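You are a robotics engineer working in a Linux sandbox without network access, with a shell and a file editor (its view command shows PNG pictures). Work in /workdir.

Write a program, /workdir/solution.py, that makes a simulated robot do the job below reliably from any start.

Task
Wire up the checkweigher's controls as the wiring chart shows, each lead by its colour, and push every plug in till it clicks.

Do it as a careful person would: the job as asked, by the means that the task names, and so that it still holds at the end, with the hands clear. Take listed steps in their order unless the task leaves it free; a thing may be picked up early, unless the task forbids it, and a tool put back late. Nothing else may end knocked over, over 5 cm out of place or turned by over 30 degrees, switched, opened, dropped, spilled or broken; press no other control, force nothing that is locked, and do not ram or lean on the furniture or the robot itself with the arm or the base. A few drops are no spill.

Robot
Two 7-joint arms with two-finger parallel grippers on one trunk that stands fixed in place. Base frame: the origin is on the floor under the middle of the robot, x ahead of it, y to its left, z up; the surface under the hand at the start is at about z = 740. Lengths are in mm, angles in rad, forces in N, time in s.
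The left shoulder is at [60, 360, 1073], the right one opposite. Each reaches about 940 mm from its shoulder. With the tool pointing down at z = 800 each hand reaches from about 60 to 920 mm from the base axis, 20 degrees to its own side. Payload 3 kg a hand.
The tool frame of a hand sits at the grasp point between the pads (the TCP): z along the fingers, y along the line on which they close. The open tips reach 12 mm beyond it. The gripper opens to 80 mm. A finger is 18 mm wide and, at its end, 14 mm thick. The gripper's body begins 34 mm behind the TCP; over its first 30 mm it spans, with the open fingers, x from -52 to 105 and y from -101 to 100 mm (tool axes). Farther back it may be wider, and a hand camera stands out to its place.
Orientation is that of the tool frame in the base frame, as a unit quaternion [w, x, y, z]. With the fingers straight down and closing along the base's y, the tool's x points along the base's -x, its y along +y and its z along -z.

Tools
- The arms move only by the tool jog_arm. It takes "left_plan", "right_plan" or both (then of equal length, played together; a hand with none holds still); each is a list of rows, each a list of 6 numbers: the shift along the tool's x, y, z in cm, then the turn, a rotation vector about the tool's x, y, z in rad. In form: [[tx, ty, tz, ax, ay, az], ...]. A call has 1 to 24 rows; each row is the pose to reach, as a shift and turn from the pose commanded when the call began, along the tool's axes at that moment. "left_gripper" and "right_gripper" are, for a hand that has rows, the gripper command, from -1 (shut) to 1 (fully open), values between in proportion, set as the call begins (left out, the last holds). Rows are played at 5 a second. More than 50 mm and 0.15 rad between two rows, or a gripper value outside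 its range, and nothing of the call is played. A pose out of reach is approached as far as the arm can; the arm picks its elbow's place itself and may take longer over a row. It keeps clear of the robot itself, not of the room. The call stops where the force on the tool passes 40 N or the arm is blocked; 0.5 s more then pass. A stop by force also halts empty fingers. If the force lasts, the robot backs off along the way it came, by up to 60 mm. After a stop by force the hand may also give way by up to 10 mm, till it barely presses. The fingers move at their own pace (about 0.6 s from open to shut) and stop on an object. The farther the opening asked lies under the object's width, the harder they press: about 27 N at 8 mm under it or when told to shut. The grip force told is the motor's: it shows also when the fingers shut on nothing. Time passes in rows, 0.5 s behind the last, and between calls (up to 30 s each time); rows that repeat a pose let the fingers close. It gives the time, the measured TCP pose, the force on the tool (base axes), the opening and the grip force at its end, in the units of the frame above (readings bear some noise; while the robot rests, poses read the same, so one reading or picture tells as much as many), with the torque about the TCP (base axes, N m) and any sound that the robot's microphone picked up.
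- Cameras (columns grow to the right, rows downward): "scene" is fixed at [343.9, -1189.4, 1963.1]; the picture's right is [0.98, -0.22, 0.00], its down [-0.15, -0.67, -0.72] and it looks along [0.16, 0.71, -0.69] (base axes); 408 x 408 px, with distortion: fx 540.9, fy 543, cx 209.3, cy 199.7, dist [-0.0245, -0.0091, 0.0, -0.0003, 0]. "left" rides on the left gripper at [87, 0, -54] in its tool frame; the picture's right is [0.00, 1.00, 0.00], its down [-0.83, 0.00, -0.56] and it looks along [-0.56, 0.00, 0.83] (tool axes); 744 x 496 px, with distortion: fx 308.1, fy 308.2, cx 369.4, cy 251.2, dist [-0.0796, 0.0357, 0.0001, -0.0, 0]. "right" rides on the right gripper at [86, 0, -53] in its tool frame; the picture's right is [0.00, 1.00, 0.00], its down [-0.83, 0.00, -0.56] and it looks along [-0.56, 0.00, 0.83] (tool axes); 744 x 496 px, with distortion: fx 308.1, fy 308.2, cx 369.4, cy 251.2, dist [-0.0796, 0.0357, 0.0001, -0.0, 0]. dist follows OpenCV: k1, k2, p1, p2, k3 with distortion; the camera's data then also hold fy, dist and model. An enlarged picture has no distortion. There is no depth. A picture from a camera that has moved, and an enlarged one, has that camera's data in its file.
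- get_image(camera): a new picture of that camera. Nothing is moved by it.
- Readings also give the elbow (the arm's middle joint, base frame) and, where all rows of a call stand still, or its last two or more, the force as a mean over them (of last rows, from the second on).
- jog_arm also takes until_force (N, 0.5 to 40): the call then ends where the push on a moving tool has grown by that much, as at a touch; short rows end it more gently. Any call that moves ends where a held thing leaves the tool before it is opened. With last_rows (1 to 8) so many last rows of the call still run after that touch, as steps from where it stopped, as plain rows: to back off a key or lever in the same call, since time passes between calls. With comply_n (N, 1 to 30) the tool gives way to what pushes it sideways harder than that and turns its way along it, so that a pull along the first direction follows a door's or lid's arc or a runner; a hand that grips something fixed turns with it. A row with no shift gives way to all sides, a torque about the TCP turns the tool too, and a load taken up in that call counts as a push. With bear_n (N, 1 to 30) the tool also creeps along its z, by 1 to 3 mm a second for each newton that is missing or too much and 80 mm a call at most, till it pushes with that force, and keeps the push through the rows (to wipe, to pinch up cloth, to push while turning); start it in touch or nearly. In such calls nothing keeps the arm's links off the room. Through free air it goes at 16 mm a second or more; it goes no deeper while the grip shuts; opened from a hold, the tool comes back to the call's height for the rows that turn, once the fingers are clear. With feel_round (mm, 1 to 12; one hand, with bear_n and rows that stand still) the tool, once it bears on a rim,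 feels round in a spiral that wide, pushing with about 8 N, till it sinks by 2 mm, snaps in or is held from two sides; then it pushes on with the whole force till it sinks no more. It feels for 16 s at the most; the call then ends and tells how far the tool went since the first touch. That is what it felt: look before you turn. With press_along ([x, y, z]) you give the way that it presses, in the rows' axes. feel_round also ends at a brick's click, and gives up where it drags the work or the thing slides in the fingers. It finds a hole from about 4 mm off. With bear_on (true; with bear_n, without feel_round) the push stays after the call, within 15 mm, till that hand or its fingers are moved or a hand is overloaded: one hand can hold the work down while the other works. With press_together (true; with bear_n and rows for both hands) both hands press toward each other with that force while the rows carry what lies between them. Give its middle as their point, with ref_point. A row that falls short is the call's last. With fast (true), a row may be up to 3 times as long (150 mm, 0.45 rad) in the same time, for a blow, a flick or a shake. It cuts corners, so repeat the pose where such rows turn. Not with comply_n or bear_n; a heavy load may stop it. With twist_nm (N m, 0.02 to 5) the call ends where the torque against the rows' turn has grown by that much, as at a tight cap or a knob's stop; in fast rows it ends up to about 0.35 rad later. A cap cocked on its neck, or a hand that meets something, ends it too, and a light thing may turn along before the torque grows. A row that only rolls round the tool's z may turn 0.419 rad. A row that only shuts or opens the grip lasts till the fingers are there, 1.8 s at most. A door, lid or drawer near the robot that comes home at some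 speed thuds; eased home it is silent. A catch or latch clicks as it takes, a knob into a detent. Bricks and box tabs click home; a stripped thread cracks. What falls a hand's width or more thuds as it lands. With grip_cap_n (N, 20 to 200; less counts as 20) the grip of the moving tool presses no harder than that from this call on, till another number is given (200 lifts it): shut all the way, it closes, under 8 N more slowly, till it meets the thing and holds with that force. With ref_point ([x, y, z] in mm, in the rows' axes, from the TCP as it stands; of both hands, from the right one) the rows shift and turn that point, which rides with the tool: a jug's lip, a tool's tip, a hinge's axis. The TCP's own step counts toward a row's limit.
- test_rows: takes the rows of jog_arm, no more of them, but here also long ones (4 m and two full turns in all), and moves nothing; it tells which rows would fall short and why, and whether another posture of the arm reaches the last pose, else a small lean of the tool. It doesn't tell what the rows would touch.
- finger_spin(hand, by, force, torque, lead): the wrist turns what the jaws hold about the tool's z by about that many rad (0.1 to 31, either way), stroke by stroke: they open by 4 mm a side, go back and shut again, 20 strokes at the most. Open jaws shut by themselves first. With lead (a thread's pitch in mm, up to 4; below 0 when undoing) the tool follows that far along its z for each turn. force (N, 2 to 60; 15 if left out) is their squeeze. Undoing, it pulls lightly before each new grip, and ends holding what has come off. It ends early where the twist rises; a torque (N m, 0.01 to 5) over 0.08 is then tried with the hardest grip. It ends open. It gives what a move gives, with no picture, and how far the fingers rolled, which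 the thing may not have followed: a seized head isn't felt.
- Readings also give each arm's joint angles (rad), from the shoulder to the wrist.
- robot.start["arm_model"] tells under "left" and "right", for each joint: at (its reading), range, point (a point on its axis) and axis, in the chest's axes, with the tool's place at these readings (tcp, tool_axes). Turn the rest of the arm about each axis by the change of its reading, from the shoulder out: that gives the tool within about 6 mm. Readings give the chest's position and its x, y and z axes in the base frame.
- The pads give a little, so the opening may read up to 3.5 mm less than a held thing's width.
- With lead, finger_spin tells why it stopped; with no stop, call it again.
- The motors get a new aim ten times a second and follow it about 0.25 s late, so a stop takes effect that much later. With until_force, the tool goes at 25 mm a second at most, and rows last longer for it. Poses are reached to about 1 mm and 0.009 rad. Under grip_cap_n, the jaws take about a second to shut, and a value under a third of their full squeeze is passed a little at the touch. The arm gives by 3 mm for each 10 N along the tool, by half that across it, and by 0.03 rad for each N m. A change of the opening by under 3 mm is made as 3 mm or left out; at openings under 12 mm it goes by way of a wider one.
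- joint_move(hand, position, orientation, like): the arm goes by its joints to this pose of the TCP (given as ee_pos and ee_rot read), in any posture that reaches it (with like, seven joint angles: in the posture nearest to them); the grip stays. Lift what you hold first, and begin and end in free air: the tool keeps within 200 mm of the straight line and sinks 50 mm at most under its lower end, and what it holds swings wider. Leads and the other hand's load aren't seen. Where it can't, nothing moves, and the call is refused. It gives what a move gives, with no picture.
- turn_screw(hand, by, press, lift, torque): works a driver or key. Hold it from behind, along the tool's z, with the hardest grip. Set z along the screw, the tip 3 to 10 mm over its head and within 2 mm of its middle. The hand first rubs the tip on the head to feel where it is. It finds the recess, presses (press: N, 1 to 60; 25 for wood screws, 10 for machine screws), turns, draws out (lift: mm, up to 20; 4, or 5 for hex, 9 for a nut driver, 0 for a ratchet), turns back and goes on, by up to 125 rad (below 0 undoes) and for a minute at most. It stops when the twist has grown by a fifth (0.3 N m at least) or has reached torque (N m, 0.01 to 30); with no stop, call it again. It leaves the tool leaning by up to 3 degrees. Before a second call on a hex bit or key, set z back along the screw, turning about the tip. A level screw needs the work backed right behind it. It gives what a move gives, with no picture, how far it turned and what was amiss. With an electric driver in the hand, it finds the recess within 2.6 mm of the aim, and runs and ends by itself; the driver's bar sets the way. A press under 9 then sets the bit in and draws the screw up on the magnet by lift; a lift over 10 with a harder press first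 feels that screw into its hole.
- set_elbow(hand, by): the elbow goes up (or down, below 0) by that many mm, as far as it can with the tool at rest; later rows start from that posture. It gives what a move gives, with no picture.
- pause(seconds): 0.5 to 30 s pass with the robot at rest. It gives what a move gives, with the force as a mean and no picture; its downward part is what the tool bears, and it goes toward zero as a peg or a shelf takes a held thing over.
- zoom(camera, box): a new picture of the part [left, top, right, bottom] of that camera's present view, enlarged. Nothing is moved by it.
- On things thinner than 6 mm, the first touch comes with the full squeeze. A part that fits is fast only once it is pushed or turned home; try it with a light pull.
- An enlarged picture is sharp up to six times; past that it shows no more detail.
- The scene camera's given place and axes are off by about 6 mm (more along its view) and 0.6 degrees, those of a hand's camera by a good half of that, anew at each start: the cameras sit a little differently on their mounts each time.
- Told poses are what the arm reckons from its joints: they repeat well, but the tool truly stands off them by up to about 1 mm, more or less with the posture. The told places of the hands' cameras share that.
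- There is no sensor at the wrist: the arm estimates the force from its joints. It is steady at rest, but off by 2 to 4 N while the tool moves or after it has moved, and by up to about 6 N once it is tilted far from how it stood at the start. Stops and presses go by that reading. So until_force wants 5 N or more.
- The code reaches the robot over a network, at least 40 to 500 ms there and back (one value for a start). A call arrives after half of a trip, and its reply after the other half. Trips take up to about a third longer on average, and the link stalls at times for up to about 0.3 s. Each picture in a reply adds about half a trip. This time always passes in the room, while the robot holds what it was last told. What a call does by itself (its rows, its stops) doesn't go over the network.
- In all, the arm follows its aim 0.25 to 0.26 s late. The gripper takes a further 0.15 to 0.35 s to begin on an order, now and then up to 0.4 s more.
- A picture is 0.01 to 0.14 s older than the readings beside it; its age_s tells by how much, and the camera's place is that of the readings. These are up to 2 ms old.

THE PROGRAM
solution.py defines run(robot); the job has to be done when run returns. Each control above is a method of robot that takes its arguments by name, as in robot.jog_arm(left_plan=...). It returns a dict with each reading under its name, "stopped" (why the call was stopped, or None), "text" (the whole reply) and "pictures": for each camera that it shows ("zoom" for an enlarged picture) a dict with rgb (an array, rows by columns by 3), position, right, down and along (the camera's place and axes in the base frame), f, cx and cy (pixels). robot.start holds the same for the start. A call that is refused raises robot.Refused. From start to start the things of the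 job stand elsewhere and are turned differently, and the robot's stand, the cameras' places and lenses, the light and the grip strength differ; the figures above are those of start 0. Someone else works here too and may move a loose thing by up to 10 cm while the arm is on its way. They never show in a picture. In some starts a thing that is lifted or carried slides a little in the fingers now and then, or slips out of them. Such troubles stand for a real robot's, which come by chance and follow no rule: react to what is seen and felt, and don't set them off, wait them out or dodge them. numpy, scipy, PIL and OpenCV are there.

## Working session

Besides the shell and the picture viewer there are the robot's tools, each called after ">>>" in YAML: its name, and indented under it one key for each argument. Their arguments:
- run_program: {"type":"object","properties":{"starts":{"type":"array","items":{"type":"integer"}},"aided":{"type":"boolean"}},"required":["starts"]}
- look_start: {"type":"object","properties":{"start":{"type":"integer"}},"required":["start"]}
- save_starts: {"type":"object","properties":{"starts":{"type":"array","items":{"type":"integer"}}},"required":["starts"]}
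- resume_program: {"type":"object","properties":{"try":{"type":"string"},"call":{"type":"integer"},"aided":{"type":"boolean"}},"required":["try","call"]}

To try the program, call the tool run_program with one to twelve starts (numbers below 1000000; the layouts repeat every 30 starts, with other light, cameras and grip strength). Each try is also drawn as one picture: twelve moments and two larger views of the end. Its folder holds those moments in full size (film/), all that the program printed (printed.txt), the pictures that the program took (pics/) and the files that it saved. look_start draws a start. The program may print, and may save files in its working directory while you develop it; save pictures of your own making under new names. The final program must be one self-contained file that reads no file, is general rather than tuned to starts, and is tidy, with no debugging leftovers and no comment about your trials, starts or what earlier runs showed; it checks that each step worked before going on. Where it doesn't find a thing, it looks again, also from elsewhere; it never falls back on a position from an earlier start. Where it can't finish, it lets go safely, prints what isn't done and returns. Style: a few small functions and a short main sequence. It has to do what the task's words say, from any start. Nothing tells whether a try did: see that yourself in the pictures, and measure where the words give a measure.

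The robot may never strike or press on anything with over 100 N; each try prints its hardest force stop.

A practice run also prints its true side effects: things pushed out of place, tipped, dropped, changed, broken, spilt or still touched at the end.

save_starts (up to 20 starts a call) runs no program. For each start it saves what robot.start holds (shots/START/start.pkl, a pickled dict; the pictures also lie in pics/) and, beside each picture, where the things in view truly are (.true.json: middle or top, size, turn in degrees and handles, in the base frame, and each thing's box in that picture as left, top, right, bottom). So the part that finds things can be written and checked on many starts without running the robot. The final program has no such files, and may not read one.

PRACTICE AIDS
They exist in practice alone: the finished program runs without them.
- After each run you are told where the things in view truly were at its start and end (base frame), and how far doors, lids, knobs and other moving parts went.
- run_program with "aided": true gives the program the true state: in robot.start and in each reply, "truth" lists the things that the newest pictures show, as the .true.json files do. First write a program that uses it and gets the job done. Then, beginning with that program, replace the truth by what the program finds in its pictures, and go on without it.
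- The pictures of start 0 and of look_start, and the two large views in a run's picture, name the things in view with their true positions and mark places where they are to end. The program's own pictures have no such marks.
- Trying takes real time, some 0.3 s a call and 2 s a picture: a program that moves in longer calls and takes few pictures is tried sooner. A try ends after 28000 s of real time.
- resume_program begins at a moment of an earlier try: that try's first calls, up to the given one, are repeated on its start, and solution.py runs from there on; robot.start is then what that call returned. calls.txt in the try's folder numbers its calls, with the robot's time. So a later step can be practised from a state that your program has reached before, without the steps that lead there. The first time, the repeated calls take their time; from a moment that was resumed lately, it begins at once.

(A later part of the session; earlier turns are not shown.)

```bash
cd /workdir && cat dev/p1.py dev/p2.py
```

```text
"""Wires the checkweigher: finds the rail and the plugs by camera, and clicks each plug into its socket."""
from contextlib import suppress
from itertools import product

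import cv2
import numpy as np
from scipy.ndimage import binary_opening, distance_transform_edt, map_coordinates
from scipy.optimize import least_squares
from scipy.spatial.transform import Rotation

UP = np.array([0.0, 0.0, 1.0])
TABLE_Z = 740.0
SOCKET_Z = TABLE_Z + 39.7
PLUG_Z = TABLE_Z + 7.3  # the axis of a plug that lies on the table
CABLE_Z = TABLE_Z + 3.0
GRIP_Z = TABLE_Z + 16.2  # the TCP when it grips such a plug, with the fingertips just off the table
PINCH_Z = TABLE_Z + 13.6  # the TCP when upright fingers pinch a cable that lies on the table
CARRY_Z = TABLE_Z + 78.0
# The wiring chart: each lead's colour with its two sockets, in the order of work.
CHART = {"blue": ("port 4", "reject valve"), "green": ("port 1", "load cell"), "yellow": ("port 2", "photo eye"),
         "red": ("port 3", "belt encoder"), "black": ("port 5", "warning beacon")}
COLOURS = {name: colour for colour, names in CHART.items() for name in names}
# The sockets' places along the rail, in mm to the left of port 3.
SOCKETS = {"photo eye": 285.0, "load cell": 185.0, "port 1": 84.0, "port 2": 42.0, "port 3": 0.0, "port 4": -42.0,
           "port 5": -84.0, "reject valve": -180.0, "belt encoder": -270.0, "warning beacon": -355.0}
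MIDDLES = {colour: (SOCKETS[one] + SOCKETS[other]) / 2 for colour, (one, other) in CHART.items()}
PLATE_EDGE, TABLE_EDGE = -33.0, -329.0  # how far the rail's foot plate and the table reach out from the sockets
BODY_HALF, PIN_TIP = 11.3, 29.1  # mm from the middle of a plug's coloured body
LEAD_LENGTH, LINK = 450.0, 5.0  # mm from plug to plug, and between the points that describe a cable
SEATED = -20.5  # where that middle stands, from its socket, when the plug is home
HUES = {"red": (0, 9), "yellow": (45, 12), "green": (130, 35), "blue": (222, 25)}  # middle and half width, degrees
MOUNT_SPREAD = np.array([3, 3, 6, 0.006, 0.006, 0.006])  # how far a hand's camera tends to sit off its told place
FINGER_ROW = 330  # the fingers fill a hand camera's picture from this row on
SHOULDER = (60.0, 360.0)  # x and y of the left one
LEAN = 25.0  # the hand leans back by this many degrees, so that its body clears the devices


# ---------------------------------------------------------------- geometry and pictures

def unit(v):
    return v / np.linalg.norm(v, axis=-1, keepdims=True)


def over(value, limit):
    return np.maximum(value - limit, 0)


def at_height(points, z):
    return points * [1, 1, 0] + z * UP


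def heading(yaw):
    return np.stack([np.cos(np.radians(yaw)), np.sin(np.radians(yaw)), np.zeros_like(yaw)], -1)


def yaw_of(direction):
    return np.degrees(np.arctan2(direction[..., 1], direction[..., 0]))


def tool_axes(yaw, lean):
    """The tool's axes with the fingers down, then swung forward by lean and turned by yaw (degrees)."""
    angles = np.stack(np.broadcast_arrays(yaw, -lean), -1)
    return Rotation.from_euler("ZY", angles, degrees=True).as_matrix() @ np.diag([-1.0, 1.0, -1.0])


class Rail:
    """The row of sockets. Its frame has the origin at port 3, x into the sockets and y along the row."""

    def __init__(self, x, y, yaw):
        self.origin, self.yaw = np.array([x, y, SOCKET_Z]), yaw
        self.axes = np.array([heading(yaw), heading(yaw + 90), UP])

    def point(self, ahead, left, up=0.0):
        return self.origin + np.array([ahead, left, up]) @ self.axes

    def socket(self, name):
        return self.point(0, SOCKETS[name])

    def local(self, points):
        return (points - self.origin) @ self.axes.T


class View:
    """A picture with its camera. mount holds the camera's shift (mm) and turn (rad) from its told place."""

    def __init__(self, picture, mount=np.zeros(6)):
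        self.picture, self.rgb = picture, picture["rgb"]
        told = np.array([picture["right"], picture["down"], picture["along"]], float).T
        self.eye = np.array(picture["position"], float) + told @ mount[:3]
        self.axes = told @ Rotation.from_rotvec(mount[3:]).as_matrix()
        self.focal = np.array([picture["f"], picture.get("fy", picture["f"])])
        self.centre = np.array([picture["cx"], picture["cy"]])
        self.dist = picture.get("dist", np.zeros(5))

    def project(self, points):
        local = (points - self.eye) @ self.axes
        flat = local[..., :2] / np.maximum(local[..., 2:], 1.0)
        r2 = np.minimum((flat ** 2).sum(-1, keepdims=True), 4.0)
        return self.centre + self.focal * flat * (1 + self.dist[0] * r2 + self.dist[1] * r2 ** 2)

    def shows(self, points, margin=0):
        pixel = self.project(points)
        return ((pixel >= margin) & (pixel < np.array(self.rgb.shape[1::-1]) - margin)).all(-1)

    def cast(self, points, height):
        """Where the lines of sight through the points meet the level plane at this height."""
        return self.eye + (points - self.eye) * (height - self.eye[2]) / (points[..., 2:] - self.eye[2])

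    def sample(self, image, points):
        """The image's values where a grid of points in space appears."""
        pixel = self.project(points).astype(np.float32)
        return cv2.remap(image, pixel[..., 0], pixel[..., 1], cv2.INTER_LINEAR)


def plane_grid(origin, row_axis, rows, column_axis, columns):
    return origin + rows[:, None, None] * row_axis + columns[None, :, None] * column_axis


# ---------------------------------------------------------------- finding the rail

def socket_map(view, face_x):
    """How much each spot of the upright plane x = face_x looks like a socket; returns a lookup for points."""
    heights, lefts = np.arange(-90.0, 90.0), np.arange(-750.0, 750.0)
    grid = plane_grid(np.array([face_x, 0, SOCKET_Z]), UP, heights, heading(90), lefts)
    grey = view.sample(view.rgb.mean(2).astype(np.float32), grid)
    radius = np.hypot(*np.mgrid[-12:13, -12:13])
    ring = cv2.GaussianBlur(((radius > 4.3) & (radius < 9.5)).astype(np.float32), (0, 0), 1.2)
    match = np.pad(cv2.matchTemplate(grey, ring, cv2.TM_CCOEFF_NORMED), 12)
    hole = np.pad(cv2.matchTemplate(grey, ring[5:-5, 5:-5], cv2.TM_CCOEFF_NORMED), 7)
    score = cv2.dilate(np.clip(match, 0, 1) * np.clip(hole, 0, 1) * view.shows(grid, 10), np.ones((3, 3)))

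    def lookup(points):
        hit = view.eye + (points - view.eye) * (face_x - view.eye[0]) / (points[..., :1] - view.eye[0])
        return map_coordinates(score, [hit[..., 2] - SOCKET_Z - heights[0], hit[..., 1] - lefts[0]], order=1)
    return lookup


def find_rail(view):
    """The rail's place that puts most of its sockets on socket-like spots, with a first guess of the mount; or None.

    The height is searched too, since a camera that sits askew sees the row too high or too low.
    """
    lefts, offsets = np.arange(-300.0, 300.0, 2), np.array(list(SOCKETS.values()))
    best = (0.0,)
    for face_x in np.arange(view.eye[0] + 150, 900, 50):
        lookup, aheads = socket_map(view, face_x), face_x + np.arange(-26.0, 26.0, 2)
        for height, yaw in product(np.arange(-15.0, 16, 3), np.arange(-12.0, 13)):
            origins = plane_grid(UP * (SOCKET_Z + height), heading(0), aheads, heading(90), lefts)
            total = lookup(origins[:, :, None] + offsets[:, None] * heading(yaw + 90)).sum(-1)
            i, j = np.unravel_index(total.argmax(), total.shape)
            if total[i, j] > best[0]:
                best = (total[i, j], Rail(aheads[i], lefts[j], yaw), np.r_[-height * UP @ view.axes, 0, 0, 0])
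    return best[1:] if best[0] > 3.5 else None


def socket_centre(view, rail, name, reach):
    """The point of the rail's face, within reach of the socket, round which the picture is most symmetric."""
    guess, scale, size = rail.socket(name), 4, 11
    if not view.shows(guess, 25) or unit(guess - view.eye) @ rail.axes[0] < 0.45:
        return None
    span = np.arange(-(reach + size) * scale, (reach + size) * scale + 1) / scale
    patch = view.sample(view.rgb.astype(np.float32), plane_grid(guess, UP, span, rail.axes[1], span))
    radius = np.hypot(*np.mgrid[-size * scale:size * scale + 1, -size * scale:size * scale + 1]) / scale
    inner = slice(size * scale, -size * scale)

    def total(image, weights):
        return cv2.filter2D(image, cv2.CV_64F, weights)[inner, inner]

    patch = (patch - patch.mean((0, 1))).astype(np.float64)
    rings = [np.clip(1 - np.abs(radius - r) / 0.6, 0, 1) for r in np.arange(0, size - 0.5, 0.6)]
    disc = sum(rings)
    level = (total(patch, disc) ** 2).sum(-1) / disc.sum()
    explained = sum((total(patch, ring) ** 2).sum(-1) / ring.sum() for ring in rings) - level
    share = explained / (total((patch ** 2).sum(-1), disc) - level + 20 * disc.sum())
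    i, j = np.unravel_index(share.argmax(), share.shape)
    if share[i, j] < 0.6 or min(i, j) == 0 or max(i, j) == len(share) - 1:
        return None
    peak = [(a - c) / (2 * (a - 2 * b + c)) for a, b, c in (share[i - 1:i + 2, j], share[i, j - 1:j + 2])]
    return guess + ((i + peak[0]) / scale - reach) * UP + ((j + peak[1]) / scale - reach) * rail.axes[1]


def fit_rail(pictures, rail, mount):
    """Fits the rail's place and the camera's mounting to several pictures; also lists the sockets that fit well."""
    def misses(guess):
        place, views = Rail(*guess[:3]), [View(picture, guess[3:]) for picture in pictures]
        return np.reshape([np.cross((place.socket(name) - views[k].eye) @ views[k].axes, ray) for k, name, ray in seen], (-1, 3))

    def softened(guess):  # a false match far off has next to no pull
        errors = misses(guess)
        return np.r_[guess[3:] / MOUNT_SPREAD, np.ravel(errors / 0.4 / (1 + (errors ** 2).sum(1, keepdims=True)) ** 0.4)]

    for reach in (13, 13, 6, 4):
        seen = []
        for k, picture in enumerate(pictures):
            view = View(picture, mount)
            centres = {name: socket_centre(view, rail, name, reach) for name in SOCKETS}
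            seen += [(k, name, unit((c - view.eye) @ view.axes)) for name, c in centres.items() if c is not None]
        fit = least_squares(softened, [*rail.origin[:2], rail.yaw, *mount], x_scale="jac").x
        rail, mount = Rail(*fit[:3]), fit[3:]
    return rail, mount, [name for (_, name, _), miss in zip(seen, misses(fit)) if np.linalg.norm(miss) < 1.5]


# ---------------------------------------------------------------- finding the plugs

class Plug:
    """The middle of a plug's coloured body, the way its pin points, and how well a picture bore that out."""

    def __init__(self, centre, direction, score=0.0):
        self.centre, self.direction, self.score = centre, direction, score
        self.yaw, self.pitch = yaw_of(direction), np.degrees(np.arcsin(direction[2]))
        self.axes = np.array([direction, heading(self.yaw + 90), np.cross(direction, heading(self.yaw + 90))])

    def overlaps(self, others):
        return any((np.abs(other.axes[:2] @ (self.centre - other.centre)) < [35, 10]).all() for other in others)


def ramp(value, low, high):
    return np.clip((value - low) / (high - low), 0, 1)


def colour_masks(rgb, seen):
    """A soft mask for each lead colour in a picture of the grey table."""
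    pale = seen & (rgb.min(2) > 0.65 * rgb.max(2))
    grey = np.median(rgb[pale], axis=0) if pale.any() else 160.0
    hue, saturation, value = cv2.split(cv2.cvtColor((rgb / grey).astype(np.float32), cv2.COLOR_RGB2HSV))
    vivid = ramp(saturation, 0.25, 0.55) * ramp(value, 0.08, 0.2)
    masks = {colour: vivid * ramp(np.abs((hue - middle + 180) % 360 - 180), width + 6, width)
             for colour, (middle, width) in HUES.items()}
    around = cv2.morphologyEx(cv2.blur(value * seen, (5, 5)), cv2.MORPH_CLOSE, np.ones((31, 31)))
    masks["black"] = ramp(value / (around + 0.01), 0.66, 0.45) * (1 - np.clip(2 * sum(masks.values()), 0, 1))
    return {colour: (mask * seen).astype(np.float32) for colour, mask in masks.items()}


def colour_of(view, plug):
    """The colour of a plug's body."""
    spots = plane_grid(plug.centre, plug.axes[0], np.arange(-14.0, -6), plug.axes[1], np.arange(-3.0, 4))
    masks = colour_masks(view.rgb.astype(np.float32), np.ones(view.rgb.shape[:2], bool))
    shares = {colour: view.sample(masks[colour], spots).mean() for colour in HUES}
    return max(shares, key=shares.get) if max(shares.values()) > 0.5 else "black"


class TableMap:
    """The table in front of the rail as one view shows it: a 1 mm grid at the plugs' height, with a mask per colour."""
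    AHEAD, LEFT = np.arange(TABLE_EDGE, 0.0), np.arange(-700.0, 650.0)

    def __init__(self, view, rail):
        self.view, self.rail = view, rail
        self.grid = plane_grid(rail.point(0, 0, PLUG_Z - SOCKET_Z), rail.axes[0], self.AHEAD, rail.axes[1], self.LEFT)
        self.seen = view.shows(self.grid, 2) & (view.project(self.grid)[..., 1] < FINGER_ROW)
        self.masks = colour_masks(view.sample(view.rgb, self.grid).astype(np.float32), self.seen)
        self.masks["black"][self.AHEAD > PLATE_EDGE - 6] = 0

    def index(self, points):
        """The rows and columns of the map right under these points."""
        local = self.rail.local(points)
        return np.array([local[..., 0] - self.AHEAD[0], local[..., 1] - self.LEFT[0]])

    def cells(self, points):
        """The rows and columns of the map in which the camera sees these points."""
        return self.index(self.view.cast(points, PLUG_Z))

    def likeness(self, colour, centres, yaw):
        """How well plugs at these centres would cover the colour's mask and leave their surroundings free of it."""
        axis, sight = heading(yaw), unit(centres.mean(0) - self.view.eye)
        across = unit(np.cross(axis, sight))
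        end = BODY_HALF + 4.5 * abs(axis @ sight) / np.linalg.norm(np.cross(axis, sight))

        def cover(along, beside):
            spots = plane_grid(np.zeros(3), axis, np.array(along), across, np.array(beside)).reshape(-1, 3)
            return map_coordinates(self.masks[colour], self.cells(centres[:, None] + spots), order=1).mean(1)

        def free(along, beside):  # one side may lie in shadow or next to a cable
            lesser, greater = np.sort([cover(along, [-beside]), cover(along, [beside])], axis=0)
            return 1 - 0.55 * lesser - 0.15 * greater

        body = cover(np.linspace(1.5 - end, end - 1.5, 7), [-4.8, -3, 3, 4.8])
        tail = cover(-end - np.array([3, 6, 9, 12, 18, 24]), [-1, 1])
        front = cover(end + np.array([3, 6, 14, 20, 26]), [-3, 0, 3])
        return (body ** 2 * (0.4 + 0.6 * tail) * (1 - 0.7 * front)
                * free(np.linspace(-9, 9, 5), 9) * free(-end - np.array([2, 4, 7, 10]), 6.5))

    def candidates(self, colour):
        """What looks like a loose plug of this colour, best first."""
        disc = (np.hypot(*np.mgrid[-5:6, -5:6]) <= 5).astype(np.float32)
        thick = cv2.GaussianBlur(cv2.filter2D(self.masks[colour], -1, disc / disc.sum()), (0, 0), 2)
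        thick[self.AHEAD > PLATE_EDGE] = 0
        peaks = np.argwhere((thick > 0.55) & (thick == cv2.dilate(thick, np.ones((11, 11)))))
        steps, yaws = np.arange(-9.0, 10, 1.5), np.arange(-180, 180, 8)
        nearby = plane_grid(np.zeros(3), heading(0), steps, heading(90), steps).reshape(-1, 3)
        found, kept = [], []
        for i, j in peaks[np.argsort(-thick[tuple(peaks.T)])][:20]:
            spots = self.rail.point(self.AHEAD[i], self.LEFT[j], PLUG_Z - SOCKET_Z) + nearby
            scores = np.array([self.likeness(colour, spots, yaw) for yaw in yaws])
            a, b = np.unravel_index(scores.argmax(), scores.shape)
            found.append(Plug(spots[b], heading(yaws[a]), scores[a, b]))
        for plug in sorted(found, key=lambda p: -p.score):
            if plug.score > 0.25 and all(np.linalg.norm(plug.centre - other.centre) > 13 for other in kept):
                kept.append(plug)
        return kept

    def cable(self, plug, colour, length):
        """Follows a plug's cable as far as it shows, also under other cables; gives points a LINK apart from the plug on."""
        own = cv2.GaussianBlur(self.masks[colour], (0, 0), 1.2)
        support = np.maximum(own, 0.45 * np.minimum(sum(self.masks.values()) - self.masks[colour], 1))
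        paths = self.view.cast(plug.centre - np.arange(4)[:, None] * LINK * plug.direction, CABLE_Z)[None]
        yaws, scores, turns = np.array([plug.yaw + 180]), np.zeros(1), np.arange(-21, 22, 7)
        best = (0.0, paths[0])
        while paths.shape[1] * LINK < length:
            yaws = (yaws[:, None] + turns).ravel()
            ends = paths[:, -1].repeat(len(turns), 0) + LINK * heading(yaws)
            scores = (scores[:, None] - turns ** 2 / 1500).ravel() + map_coordinates(support, self.cells(ends), order=1) - 0.4
            order = np.argsort(-scores)
            distinct = np.unique(np.c_[ends[order, :2] / 1.5, yaws[order]].round(), axis=0, return_index=True)[1]
            keep = order[np.sort(distinct)[:600]]
            paths, yaws, scores = np.hstack([paths[keep // len(turns)], ends[keep, None]]), yaws[keep], scores[keep]
            if scores[0] > best[0]:
                best = (scores[0], paths[0])
        return best[1]

    def lies_on(self, other, cable, colour):
        """Whether the lead of the other colour shows on top of this cable anywhere."""
        spots = np.linspace(cable[:-1], cable[1:], 5, endpoint=False, axis=1).reshape(-1, 3)
        lead = map_coordinates(self.masks[other] - self.masks[colour], self.cells(spots), order=1)
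        return np.convolve(lead, np.ones(3) / 3).max() > 0.4

    def room(self, cable, colour, wired):
        """A lookup of how far the fingers, at given centres and yaws, stay from anything but this cable and its plug.

        Leads in the wired sockets rise off the table towards the rail, which shifts them in the picture.
        """
        own = np.zeros(self.seen.shape, np.uint8)
        for line, width in ((cable, 11), (np.array([6 * cable[0] - 5 * cable[1], cable[3]]), 22)):
            cv2.polylines(own, [self.cells(line).T[:, ::-1].round().astype(np.int32)], False, 1, width)
        raised = self.grid + 33 * ramp(self.AHEAD, -190, -60)[:, None, None] * UP
        taken = 1.0 - self.seen
        for name, mask in self.masks.items():
            mask = mask * (1 - own) if name in (colour, "black") else mask
            taken += map_coordinates(mask, self.cells(raised), order=1) if wired.intersection(CHART[name]) else mask
        distance = distance_transform_edt(~binary_opening(taken > 0.55, np.ones((2, 2))))

        def lookup(centres, yaws):
            spots = np.array([centres + side * heading(yaws + 90) for side in (-14, 0, 14)])
            return map_coordinates(distance, self.index(spots), order=1, mode="nearest").min(0)
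        return lookup


def plug_lines(*lines):
    """Lines on a plug's surface, each from one (station, radius, angle from the camera's side) to another."""
    station, radius, angle = np.linspace(*np.moveaxis(np.array(lines, float), 1, 0), 9, axis=1).transpose(2, 0, 1)
    half = np.stack([station, radius * np.sin(np.radians(angle)), radius * np.cos(np.radians(angle))], -1)
    return np.concatenate([half, half * [1, -1, 1]])


BODY_LINES = [[(-9.5, 6.9, 90), (11, 6.9, 90)], [(12, 7.4, 90), (19.5, 7.4, 90)], [(-13, 4.2, 90), (-21, 2.9, 90)],
              [(11.3, 6.9, 0), (11.3, 6.9, 65)], [(-11.3, 4.8, 90), (-10.3, 6.5, 90)]]
SLEEVE_LINES = [[(-11.3, 4.4, 0), (-11.3, 4.4, 80)], [(-21.2, 2.9, 0), (-21.2, 2.9, 90)]]
LOOSE_LINES = plug_lines(*BODY_LINES, [(20, 7.2, 0), (20, 7.2, 65)], [(22, 2.7, 90), (27, 2.7, 90)])
SEATED_LINES = plug_lines(*BODY_LINES, *SLEEVE_LINES, [(-24, 2.2, 90), (-32, 2.2, 90)])
HELD_LINES = plug_lines(*SLEEVE_LINES, [(20, 7.3, 0), (20, 7.3, 45)], [(11.3, 6.9, 0), (11.3, 6.9, 50)],
                        [(-9.6, 6.9, 75), (-9.6, 6.9, 145)])


def edge_lookup(view, blur):
    """Returns a function that tells, from 0 to 1, how well curves in space follow edges in the picture."""
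    gy, gx = np.gradient(cv2.GaussianBlur(np.sqrt(view.rgb.astype(np.float32)), (0, 0), blur), axis=(0, 1))
    tensor = np.dstack([(a * b).sum(2) for a, b in ((gx, gx), (gx, gy), (gy, gy))])
    floor = 4 * np.median(np.sqrt(tensor[..., 0] + tensor[..., 2])) + 0.06 / blur

    def lookup(curves):
        pixel = view.project(curves).astype(np.float32)
        tx, ty = np.moveaxis(unit(np.gradient(pixel, axis=-2)), -1, 0)
        values = cv2.remap(tensor, pixel.reshape(len(pixel), -1, 2), None, cv2.INTER_LINEAR)
        xx, xy, yy = np.moveaxis(values.reshape(*tx.shape, 3), -1, 0)
        across = np.sqrt(np.maximum(xx * ty ** 2 - 2 * xy * tx * ty + yy * tx ** 2, 0))
        along = np.sqrt(np.maximum(xx * tx ** 2 + 2 * xy * tx * ty + yy * ty ** 2, 0))
        return (np.maximum(across - along, 0) / (across + floor)).mean((1, 2))
    return lookup


def fit_plug(view, plug, lines, blur, spans):
    """Moves a plug till its lines lie on the picture's edges, blurred by blur (mm).

    spans tells how far it may be off (mm): ahead, sideways, sideways at its nut alone, up at its rear, up at its nut.
    """
    on_edges = edge_lookup(view, blur * view.focal[0] / ((plug.centre - view.eye) @ view.axes[:, 2]))

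    def placed(shares):
        ahead, left, swing, rear_up, nut_up = (shares * spans).T
        direction = unit(np.c_[np.full(len(shares), 30), swing, nut_up - rear_up] @ plug.axes)
        return plug.centre + np.c_[ahead - 10, left, rear_up] @ plug.axes + 10 * direction, direction

    def score(shares):
        centre, direction = placed(shares)
        side = unit(np.cross(view.eye - centre, direction))
        frames = np.stack([direction, side, np.cross(direction, side)], 1)
        return on_edges(centre[:, None, None] + lines @ frames[:, None]) - 0.05 * (shares ** 2).sum(1)

    random, free = np.random.default_rng(0), np.array(spans) > 0
    shares = random.uniform(-1, 1, (16000, 5)) * free
    for spread in (0.1, 0.07, 0.05, 0.03, 0.02, 0.01):
        scores = np.concatenate([score(part) for part in np.array_split(shares, 8)])
        best = shares[np.argsort(-scores)[:40]]
        shares = np.r_[best, np.repeat(best, 40, 0) + random.normal(0, spread, (1600, 5)) * free]
    centre, direction = placed(best[:1])
    return Plug(centre[0], direction[0], scores.max())
```

```bash
cd /workdir && cat dev/p3.py
```

```text
# ---------------------------------------------------------------- the arms

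class Arm:
    """One arm: the pose it was told (aim), what it last read, and its own calibration against the rail."""

    def __init__(self, robot, side):
        self.robot, self.side, self.sign = robot, side, 1 if side == "left" else -1
        self.mount, self.rail, self.heard, self.wound_up = np.zeros(6), None, "", False
        self.note(robot.start)
        self.aim, self.aim_axes = self.start, self.start_axes = self.position, self.axes

    def note(self, reply):
        w, x, y, z = reply[self.side + "_ee_rot"]
        self.position, self.axes = np.array(reply[self.side + "_ee_pos"]), Rotation.from_quat([x, y, z, w]).as_matrix()
        self.width, self.force = reply[self.side + "_width"], np.array(reply[self.side + "_wrist_force"])
        self.joints = reply[self.side + "_joint angles"]
        self.heard += " ".join(line for line in reply["text"].splitlines() if line.startswith("heard"))
        self.wound_up |= "out of reach" in reply["text"]

    def move(self, *poses, opening=None, step=40.0, rest=0, **options):
        """Goes in straight lines through the poses (position, axes); tells whether it got through unstopped."""
        path, (position, axes) = [], (self.aim, self.aim_axes)
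        for goal, goal_axes in poses:
            turn = Rotation.from_matrix(axes.T @ goal_axes).as_rotvec()
            count = int(np.ceil(max(np.linalg.norm(goal - position) / step, np.linalg.norm(turn) / 0.13) - 1e-3))
            path += [(position + (goal - position) * k / count, axes @ Rotation.from_rotvec(turn * k / count).as_matrix())
                     for k in range(1, count + 1)]
            position, axes = goal, goal_axes
        path += [(position, axes)] * max(rest, not path)
        if opening is not None:
            options[self.side + "_gripper"] = opening / 40 - 1
        for first in range(0, len(path), 24):
            part = path[first:first + 24]
            options[self.side + "_plan"] = [
                np.r_[(p - self.aim) @ self.aim_axes / 10, Rotation.from_matrix(self.aim_axes.T @ a).as_rotvec()].tolist()
                for p, a in part]
            reply = self.robot.jog_arm(**options)
            self.note(reply)
            if reply["stopped"] or "out of reach" in reply["text"] or np.linalg.norm(self.position - part[-1][0]) > 15:
                self.aim, self.aim_axes = self.position, self.axes
                return False
            self.aim, self.aim_axes = part[-1]
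        return True

    def shift(self, by, **options):
        return self.move((self.aim + by, self.aim_axes), **options)

    def rise_to(self, height, **options):
        return self.shift(max(height - self.aim[2], 0) * UP, **options)

    def travel(self, position, axes):
        """Brings the empty hand to rest at a pose in free air, by way of its parking place if a joint has run out."""
        if self.wound_up or not self.move((position, axes), opening=80, rest=3):
            self.park()
            self.move((position, axes), opening=80, rest=3)

    def park(self):
        """Takes the hand to its own side, far enough out that the shoulder cannot flip; unwinds joints that have run out."""
        place = np.array([590.0, 600.0 * self.sign, TABLE_Z + 200])
        if not self.rise_to(TABLE_Z + 150) or self.wound_up or not self.move((place, tool_axes(0, 0))):
            self.move((np.array([450.0, self.aim[1], TABLE_Z + 200]), tool_axes(0, LEAN)))
            with suppress(self.robot.Refused):
                self.note(self.robot.joint_move(hand=self.side, position=place.tolist(), orientation=[0, 0, 1, 0],
                                                like=list(self.robot.start[self.side + "_joint angles"])))
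            self.aim, self.aim_axes, self.wound_up = self.position, self.axes, False

    def grip(self, opening):
        self.move(opening=opening, rest=2)

    def holds(self):
        return 12 < self.width < 15.5

    def let_go(self, opening=25):
        """Opens the fingers and draws them out along their own length, so that they hook no cable."""
        self.grip(opening)
        self.shift(-85 * self.aim_axes[:, 2], step=20)

    def look(self):
        return View(self.robot.get_image(camera=self.side)["pictures"][self.side], self.mount)

    def zoom(self, point, radius):
        """An enlarged view of what lies within radius (mm) of a point."""
        view = View(self.robot.start["pictures"][self.side], self.mount)
        as_at_start = self.start + self.start_axes @ ((point - self.position) @ self.axes)
        half = np.clip(radius * view.focal[0] / ((as_at_start - view.eye) @ view.axes[:, 2]), 55, 150)
        middle = np.clip(view.project(as_at_start), half, np.array(view.rgb.shape[1::-1]) - half)
        box = np.r_[middle - half, middle + half].astype(int).tolist()
        return View(self.robot.zoom(camera=self.side, box=box)["pictures"]["zoom"], self.mount)


class Arms:
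    """Both arms. One works at a time, while the other waits at its side."""

    def __init__(self, robot):
        self.left, self.right = Arm(robot, "left"), Arm(robot, "right")
        self.working = self.right

    def for_work_at(self, y):
        if y * self.working.sign < -25:
            self.working.park()
            self.working = self.left if y > 0 else self.right
        return self.working


def calibrate(arm, rail, mount):
    """Fits rail and camera to this arm's half of the rail, seen from several sides; tells whether every socket agrees."""
    inner, outer = (40, 230) if arm.side == "left" else (-60, -270)
    pictures = []
    for offset in (0, -30):
        for left, ahead, up, yaw, lean in [(inner, -70, 90, 35, 5), (inner, -90, 50, 0, LEAN),
                                           (outer, -90, 50, 0, LEAN), (outer, -70, 90, -35, 5)]:
            arm.travel(rail.point(ahead, left + offset * arm.sign, up), tool_axes(rail.yaw + yaw * arm.sign, lean))
            pictures.append(arm.look().picture)
        arm.rail, arm.mount, matched = fit_rail(pictures, rail, mount)
        fewest = min(matched.count(name) for name, left in SOCKETS.items() if left * arm.sign >= 0)
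        dbg("cal", arm.side, arm.rail.origin, arm.rail.yaw, arm.mount.round(3).tolist(), len(matched), 0.0 if fewest >= 2 else 1.0)
        if fewest >= 2 and (np.abs(arm.mount) < 5 * MOUNT_SPREAD).all():
            return True
    return False


def set_up(arms):
    """Finds the rail, from several places if need be, and calibrates both arms against it; tells whether that worked."""
    for left, height in [(60, 170), (-60, 200), (200, 200), (60, 120)]:
        arm = arms.for_work_at(100)
        arm.travel(np.array([500.0, left, TABLE_Z + height]), tool_axes(0, 18))
        found = find_rail(View(arm.look().picture))
        if found and calibrate(arm, *found) and calibrate(arms.for_work_at(-100), arm.rail, np.zeros(6)):
            return True
    return False


# ---------------------------------------------------------------- picking a plug up

def closer_look(arm, *guesses):
    """Fits a plug's outline to an enlarged picture, from each guess and either way round; in doubt it faces the rail."""
    view = arm.zoom(guesses[0].centre, 42)
    fits = [fit_plug(view, Plug(guess.centre, way * guess.direction), LOOSE_LINES, 0.4, [8, 8, 9, 0, 0])
            for guess in guesses for way in (1, -1)]
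    return max(fits, key=lambda fit: fit.score + 0.03 * fit.direction @ arm.rail.axes[0])


def survey(arm, ahead, left, up):
    """The table as seen with the hand at this place in the rail's frame, or as near as the arm comfortably gets."""
    spot = arm.rail.point(ahead, left, up)
    arm.travel(np.array([max(spot[0], 440), *spot[1:]]), tool_axes(arm.rail.yaw, 0))
    return TableMap(arm.look(), arm.rail)


def find_loose(arms, colour, sockets, setbacks):
    """Looks, from several places if need be, for a loose plug for each socket; setbacks make it more choosy."""
    rail, found = arms.left.rail, []
    for ahead, left in [(-190, 0), (-130, 70), (-130, -70), (-260, 130), (-260, -130)]:
        arm = arms.for_work_at(rail.point(0, MIDDLES[colour] + left)[1])
        for guess in survey(arm, ahead, MIDDLES[colour] + left, 150).candidates(colour)[:len(sockets) + 2]:
            if not guess.overlaps(found):
                plug = closer_look(arm, guess)
                dbg(" seen", colour, rail.local(plug.centre)[:2], plug.yaw, guess.score, plug.score)
                if not plug.overlaps(found) and plug.score + 0.2 * guess.score > 0.43 + 0.01 * setbacks:
                    found.append(plug)
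                if len(found) == len(sockets):
                    return found
    return found


def next_move(rail, plugs, sockets):
    """Pairs plugs and sockets so that the lead stays untwisted, and picks the pair to do first."""
    lefts = [rail.local(plug.centre)[1] for plug in plugs]
    if len(plugs) == 1:
        return plugs[0], min(sockets, key=lambda name: abs(SOCKETS[name] - lefts[0]))

    def trouble(pair):
        own, other, socket = lefts[pair[0]], lefts[1 - pair[0]], SOCKETS[pair[1]]
        return abs(socket - own) + 1000 * ((socket - other) * np.sign(own - other) < 45)

    index, name = min(zip(np.argsort(lefts), sorted(sockets, key=SOCKETS.get)), key=trouble)
    return plugs[index], name


def hand_clear(rail, positions, axes):
    """Whether the hand's body, with its TCP at these positions, stays off the devices and the plugs in them."""
    corners = np.array([(x, y, -37) for x in (-23, 23) for y in (-102, -50, 0, 50, 102)] + [(-52, -18, -48), (-52, 18, -48)])
    ahead, _, up = np.moveaxis(rail.local(positions[..., None, :] + corners @ axes.swapaxes(-1, -2)), -1, 0)
    return ((ahead < -44) | ((ahead < -2) & (up > 10))).all(-1)


def inspect(arm, plug, colour, wired, setbacks):
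    """Looks at a plug from close by; gives it anew, with the yaw at which to grip it, or None if it lies too badly."""
    yaw, aside = np.clip(plug.yaw, -60, 60), (0, 25, -25)[setbacks % 3]
    arm.travel(plug.centre + 15 * heading(yaw) + aside * heading(yaw + 90) + 130 * UP, tool_axes(yaw, 0))
    table = TableMap(arm.look(), arm.rail)
    plug = closer_look(arm, plug, *[p for p in table.candidates(colour) if np.linalg.norm(p.centre - plug.centre) < 14])
    room = table.room(table.cable(plug, colour, 70), colour, wired)
    dbg("  close", arm.rail.local(plug.centre)[:2], plug.yaw, plug.score, "room", room(plug.centre - 2 * plug.direction, plug.yaw))
    for yaw in plug.yaw - np.sign(plug.yaw) * np.arange(0, min(21 + 4 * setbacks, 41), 10):
        if (plug.score > 0.28 and abs(yaw) < 80 and room(plug.centre - 2 * plug.direction, yaw) > 10 - 2 * setbacks
                and hand_clear(arm.rail, at_height(plug.centre, GRIP_Z), tool_axes(yaw, LEAN))):
            return plug, yaw
    return plug, None


def reach_down(arm, spot, axes, opening, slack):
    """Lowers the open fingers to spot and shuts them, unless something stops them more than slack (mm) above it."""
    arm.move((spot + 85 * UP, axes), (spot + 30 * UP, axes), opening=opening, step=25)
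    if arm.move((spot + 5 * UP, axes), step=4, until_force=7):
        arm.shift(spot - arm.position, step=2, until_force=7)
    if np.linalg.norm((arm.position - spot)[:2]) < 5 and arm.position[2] < spot[2] + slack:
        arm.grip(0)
    dbg("  grasp", arm.position - spot, arm.width, arm.force)


def pick(arm, plug, yaw):
    """Takes the plug by its body and lifts it; tells whether it is in the fingers."""
    opening = 23 + 0.55 * abs(yaw - plug.yaw)
    reach_down(arm, at_height(plug.centre - 2 * heading(yaw), GRIP_Z), tool_axes(yaw, LEAN), opening, 11)
    if not arm.holds():
        arm.let_go(opening)
        return False
    # Back first, which draws the plug's nose from under any cable before it is lifted.
    arm.move(*[(arm.aim + up * UP - back * heading(yaw), arm.aim_axes) for back, up in [(0, 4), (22, 4), (22, 20)]], step=8)
    arm.rise_to(CARRY_Z, step=15)
    return True


def put_down(arm, spot, socket):
    """Lays a held plug on the table near spot, a little towards its socket, and lets go."""
    if arm.width > 3:
        ahead, left, _ = arm.rail.local(spot)
        place = arm.rail.point(np.clip(ahead, -170, -95), left + np.clip(SOCKETS[socket] - left, -15, 15), -SOCKET_Z)
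        axes = tool_axes(arm.rail.yaw, LEAN)
        arm.rise_to(CARRY_Z, step=15)
        arm.move((place + CARRY_Z * UP, axes), (place + (GRIP_Z + 22) * UP, axes), step=15)
        arm.move((place + (GRIP_Z + 1) * UP, axes), step=3, until_force=7)
    arm.let_go()


# ---------------------------------------------------------------- freeing a plug that lies badly

def trailed(cable, goals):
    """Draws the cable's last point to each goal; gives the plug's place and yaw then, and how the cable turned there."""
    knots = cable[np.linspace(len(cable) - 1, 0, len(cable) // 7 + 1).round().astype(int)]
    chain = np.repeat(knots[:, None], len(goals), 1)
    for share in np.linspace(0.1, 1, 10):
        chain[0] = knots[0] + share * (goals - knots[0])
        for k, link in enumerate(np.linalg.norm(np.diff(knots, axis=0), axis=1)):
            chain[k + 1] = chain[k] + link * unit(chain[k + 1] - chain[k])
    turn = yaw_of(chain[1] - chain[0]) - yaw_of(knots[1] - knots[0])
    return chain[-1], yaw_of(chain[-1] - chain[-2]), (turn + 180) % 360 - 180


def sprung(rail, plugs, yaws, rate):
    """Where plugs end up when their cable springs open, by rate degrees (to the left) for each mm from the rail."""
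    swing = np.sign(rate) * np.clip(-abs(rate) * rail.local(plugs)[:, 0] - np.sign(rate) * (yaws - rail.yaw), 0, 70)
    return plugs + 55 * (heading(yaws + swing) - heading(yaws)), yaws + swing


def shortfall(value, wanted, needed):
    """A cost that grows slowly below what is wanted, and fast below what is needed."""
    return over(wanted, value) + 5 * over(needed, value)


def awkwardness(rail, room, plugs, yaws):
    """A cost for plugs that lie hemmed in, turned away, too near the rail or the table's edge, or too near a shoulder."""
    ahead, turned = rail.local(plugs)[:, 0], np.abs(yaws - rail.yaw)
    from_shoulder = np.hypot(plugs[:, 0] - SHOULDER[0], np.abs(plugs[:, 1]) - SHOULDER[1])
    return (2 * shortfall(room(plugs, yaws), 26, 12) + 0.4 * shortfall(-turned, -45, -100)
            + shortfall(-ahead - 0.8 * turned, 85, 60) + 0.6 * shortfall(ahead - TABLE_EDGE, 90, 45)
            + 0.6 * shortfall(np.minimum(from_shoulder, plugs[:, 0]), 415, 380))


def plan_tow(rail, cable, room, seated):
    """The hand's poses for pinching a cable and for drawing it so that its plug comes to lie free; or None.

    seated holds the socket of the lead's other end if that is plugged in. The cable must then stay slack,
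    and once let go it springs open, which swings the plug away from that socket.
    """
    away = sum(np.sign(MIDDLES[COLOURS[name]] - SOCKETS[name]) for name in seated)
    lengths, swings = np.mgrid[30:151:10, -90:91:10].reshape(2, -1)
    best = (np.inf, None)
    for k in range(8, len(cable) - 2, 2):
        along = yaw_of(cable[k - 2] - cable[k + 2])
        goals = cable[k] - lengths[:, None] * heading(along + swings)
        plugs, facings, turns = trailed(cable[:k + 1], goals)
        yaw = np.clip((along + 90) % 180 - 90, -75, 75)
        way, yaws = np.linspace(cable[k], goals, 20), np.linspace(yaw, np.clip(yaw + turns, -75, 75), 20)
        cost = np.mean([awkwardness(rail, room, *sprung(rail, plugs, facings, away * rate)) for rate in (0.25, 0.35)], axis=0)
        gaps = room(way, yaws)
        cost += 0.1 * (lengths + np.abs(swings) + 3 * k)
        cost += 5 * shortfall(gaps[0], 16, 11) + 5 * shortfall(gaps.min(0), 10, 5) + 3 * over(24, gaps[-1])
        for end in (0, -1):
            cost[(way[end, :, 0] < 330) | ~hand_clear(rail, at_height(way[end], PINCH_Z), tool_axes(yaws[end], 0))] = np.inf
        for name in seated:
            cost[np.linalg.norm(goals - rail.point(-45, SOCKETS[name]), axis=1) > LEAD_LENGTH - k * LINK - 50] = np.inf
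        i = cost.argmin()
        if cost[i] < best[0]:
            best = (cost[i], [(at_height(way[end, i], PINCH_Z), tool_axes(yaws[end, i], 0)) for end in (0, -1)])
            dbg("PLAN", cost[i], k * LINK, lengths[i], swings[i], rail.local(sprung(rail, plugs, facings, away * 0.3)[0][i])[:2], sprung(rail, plugs, facings, away * 0.3)[1][i], room(*sprung(rail, plugs, facings, away * 0.3))[i], gaps[0, i], gaps[:, i].min())
    return best[1]


def tow(arm, pinch, goal):
    """Pinches a cable with the hand at the first pose, draws it to the second and lets go of it."""
    reach_down(arm, *pinch, 18, 3)
    if 1.5 < arm.width < 9:
        arm.shift(2 * UP)
        arm.move((goal[0] + 2 * UP, goal[1]), step=5, until_force=7)
        dbg("  towed", arm.position - goal[0], arm.width, arm.force)
    arm.grip(20)
    arm.shift(8 * UP)
    arm.let_go(40)  # wide, or the springy cable would jam between the fingers


def free_plug(arms, plug, other_ends, colour, wired):
    """Draws a plug to a free part of the table by its cable. A loose lead on top would come along, so it is wired first."""
    ahead, left, _ = arms.left.rail.local(plug.centre)
    arm = arms.for_work_at(arms.left.rail.point(0, (left + MIDDLES[colour]) / 2)[1])
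    table = survey(arm, np.clip(ahead - 110, -240, -190), (3 * left + MIDDLES[colour]) / 4, 170)
    cables = [table.cable(end, colour, 260) for end in (plug, *other_ends)]
    for later in list(CHART)[list(CHART).index(colour) + 1:]:
        if wired.isdisjoint(CHART[later]) and any(table.lies_on(later, cable, colour) for cable in cables):
            dbg("   ! on top:", later)
            wire_lead(arms, later, wired)
            return
    plan = plan_tow(arm.rail, cables[0], table.room(cables[0], colour, wired), wired.intersection(CHART[colour]))
    dbg("  tow", plug.score > 0, len(cables[0]) * LINK, plan and arm.rail.local(plan[0][0])[:2], plan and arm.rail.local(plan[1][0])[:2])
    if plan:
        tow(arm, *plan)


def lost_end(arms, socket):
    """Follows the cable from a wired socket to where it goes out of sight; gives a stand-in for the plug there."""
    colour = COLOURS[socket]
    arm = arms.for_work_at(arms.left.rail.point(0, MIDDLES[colour])[1])
    table = survey(arm, -220, (SOCKETS[socket] + MIDDLES[colour]) / 2, 200)
    cable = table.cable(Plug(arm.rail.point(-50, SOCKETS[socket]), arm.rail.axes[0]), colour, LEAD_LENGTH - 30)
    return Plug(cable[-1], unit(cable[-1] - cable[-4]))


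# ---------------------------------------------------------------- plugging in

def held_plug(arm, colour):
    """The plug in the fingers as the hand's camera sees it, or None if it is the wrong one or sits too badly."""
    expected = Plug(arm.position + 2 * arm.rail.axes[0] - (GRIP_Z - PLUG_Z) * UP, arm.rail.axes[0])
    view = arm.zoom(expected.centre, 22)
    plug = fit_plug(view, expected, HELD_LINES, 0.16, [7, 3, 0, 8, 8])
    ahead, _, up = expected.axes @ (plug.centre - expected.centre)
    dbg("  held", expected.axes @ (plug.centre - expected.centre), plug.pitch, plug.score, arm.width, colour_of(view, plug))
    sits_well = plug.score > 0.3 and abs(ahead) < 6.5 and -3 < up < 6 and abs(plug.pitch) < 8
    return plug if sits_well and colour_of(view, plug) == colour else None


def leave_seated(arm):
    """Takes the push off a seated plug and lets go of it."""
    into = arm.rail.axes[0]
    arm.shift(((arm.position - arm.aim) @ into + 1) * into, step=5)
    arm.let_go()


def carry(arm, goal):
    """Brings the held plug to goal, facing the rail; a wrist that could flip over on the way goes with a steeper hand."""
    way = []
    if arm.joints[4] > 1.5 and 0 < arm.joints[5] < 0.3:
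        yaw = yaw_of(arm.aim_axes[:, 2])
        way = [(arm.aim + share * (goal - arm.aim), tool_axes(yaw + share * (arm.rail.yaw - yaw), 5)) for share in (1 / 3, 2 / 3)]
        dbg("   ! steep route", arm.joints)
    return arm.move(*way, (goal, tool_axes(arm.rail.yaw, LEAN)), step=20, rest=3)


def bring_to(arm, name):
    """Carries the held plug before a socket, to one side so that the socket shows; gives its middle, or None if stopped."""
    inward = np.sign(MIDDLES[COLOURS[name]] - SOCKETS[name])
    for aside in (24 * inward, -24 * inward):
        if not carry(arm, arm.rail.point(-56, SOCKETS[name] + aside, 46)):
            return None
        centre = socket_centre(arm.look(), arm.rail, name, 9)
        dbg("  sight", aside, None if centre is None else arm.rail.socket(name) - centre, arm.joints)
        if centre is not None:
            return centre
    return arm.rail.socket(name)


def plug_in(arm, colour, name):
    """Carries the held plug to the socket and pushes it in; tells whether it clicked."""
    rail, into = arm.rail, arm.rail.axes[0]
    for up in (0, 0, 1.5, -1.5):
        socket = bring_to(arm, name)
        plug = socket is not None and arm.holds() and held_plug(arm, colour)
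        if not plug:
            return False
        tip = (plug.centre + PIN_TIP * plug.direction - arm.position) @ arm.axes
        axes, mouth = tool_axes(rail.yaw, LEAN - plug.pitch), socket + up * UP
        above, clear, close = [(mouth - back - axes @ tip, axes) for back in (22 * into - 25 * UP, 16 * into, 5 * into)]
        if not arm.move(above, clear, close, step=12, rest=2) or arm.force @ into < -9:  # the pin met something too soon
            dbg("   ! early touch", arm.force)
            arm.shift(-20 * into, step=6)
            return False
        arm.shift(mouth - 3.5 * into - (arm.position + arm.axes @ tip), step=3)
        arm.heard = ""
        dbg("  before", arm.position + arm.axes @ tip - socket, arm.force)
        for depth in (20, 4):
            unstopped = arm.shift(depth * into, step=3, rest=1)
            dbg("  push", arm.position + arm.axes @ tip - socket, arm.force, arm.width, arm.heard)
            if "snap" in arm.heard:
                leave_seated(arm)
                return True
            if not unstopped or arm.force @ into < -26:
                break
        arm.move(clear, step=6)
    return False


def wire_end(arms, colour, wired, setbacks):
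    """One attempt at a loose end of this lead; gives the socket it went into, or None if it is still loose."""
    rail, sockets = arms.left.rail, [name for name in CHART[colour] if name not in wired]
    plugs = find_loose(arms, colour, sockets, setbacks)
    if not plugs:
        for socket in wired.intersection(CHART[colour]):
            free_plug(arms, lost_end(arms, socket), [], colour, wired)
        return None
    chosen, socket = next_move(rail, plugs, sockets)
    arm = arms.for_work_at((chosen.centre[1] + rail.socket(socket)[1]) / 2)
    dbg(colour, socket, arm.side)
    plug, yaw = inspect(arm, chosen, colour, wired, setbacks)
    if yaw is None or setbacks % 4 == 3:  # a plug that keeps failing is moved, however well it seems to lie
        free_plug(arms, plug, [end for end in plugs if end is not chosen], colour, wired)
    elif pick(arm, plug, yaw):
        spot = arm.aim
        if plug_in(arm, colour, socket):
            return socket
        put_down(arm, spot, socket)
    return None


def wire_lead(arms, colour, wired):
    """Plugs in whichever ends of this lead are still loose, and adds their sockets to wired."""
    setbacks = 0
    while setbacks < 8 and not wired.issuperset(CHART[colour]):
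        socket = wire_end(arms, colour, wired, setbacks)
        setbacks = 0 if socket else setbacks + 1
        if socket:
            wired.add(socket)


# ---------------------------------------------------------------- checking

def seated_plug(arm, name):
    """The plug in this socket as seen from above, or None if there is none of the right colour."""
    rail = arm.rail
    expected = Plug(rail.point(SEATED - 1, SOCKETS[name]), rail.axes[0])
    for ahead, left, up in [(-30, 0, 105), (-50, 25 * arm.sign, 90)]:
        arm.travel(rail.point(ahead, SOCKETS[name] + left, up), tool_axes(rail.yaw, 0))
        view = arm.zoom(expected.centre, 36)
        plug = fit_plug(view, expected, SEATED_LINES, 0.3, [8, 4, 5, 0, 0])
        dbg(" check", name, rail.local(plug.centre) - [SEATED, SOCKETS[name], 0], plug.yaw, plug.score, colour_of(view, plug))
        if plug.score > 0.285 and colour_of(view, plug) == COLOURS[name]:
            return plug
    return None


def push_home(arm, name, gap):
    """Takes the plug that stands gap (mm) out of a socket and pushes it in; tells whether it was felt at its stop."""
    into, axes = arm.rail.axes[0], tool_axes(arm.rail.yaw, LEAN)
    grip = arm.rail.point(SEATED - gap - 3, SOCKETS[name], GRIP_Z - PLUG_Z)
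    arm.move((grip + 55 * UP - 8 * into, axes), (grip + 22 * UP, axes), opening=25, step=20)
    if arm.move((grip, axes), step=4, until_force=8):
        arm.grip(0)
    if arm.holds():
        arm.shift((gap + 7) * into, step=3, rest=1)
    home = arm.holds() and arm.force @ into < -12 and (arm.position - grip) @ into > gap - 3
    dbg("   ! pushed again", name, gap, home, (arm.position - grip) @ into, arm.force, arm.width)
    leave_seated(arm)
    return home


def is_home(arms, name, clicked):
    """Looks whether the socket's plug is straight and fully in; where that is in doubt, it is pushed once more."""
    arm = arms.for_work_at(arms.left.rail.socket(name)[1])
    plug = seated_plug(arm, name)
    if not plug:
        return clicked and push_home(arm, name, 0)
    gap = SEATED - arm.rail.local(plug.centre)[0]
    return (clicked and gap < 1.1 and abs(plug.yaw - arm.rail.yaw) < 1.8) or push_home(arm, name, gap)


def wire_all(arms, wired):
    """Wires every lead, then checks every socket, and goes over it again while one is amiss."""
    for _ in range(3):
        for colour in CHART:
            wire_lead(arms, colour, wired)
        for name in sorted(SOCKETS, key=SOCKETS.get):
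            if is_home(arms, name, name in wired):
                wired.add(name)
            else:
                wired.discard(name)
        if len(wired) == len(SOCKETS):
            return


def run(robot):
    arms, wired = Arms(robot), set()
    try:
        if set_up(arms):
            wire_all(arms, wired)
        else:
            print("The rail's sockets could not be located.")
        arms.working.park()
    except robot.Refused as refusal:
        print("The robot refused a move:", refusal)
        arms.working.let_go()
    for name, colour in COLOURS.items():
        if name not in wired:
            print(f"Not done: the {colour} lead is not plugged into {name}.")
```

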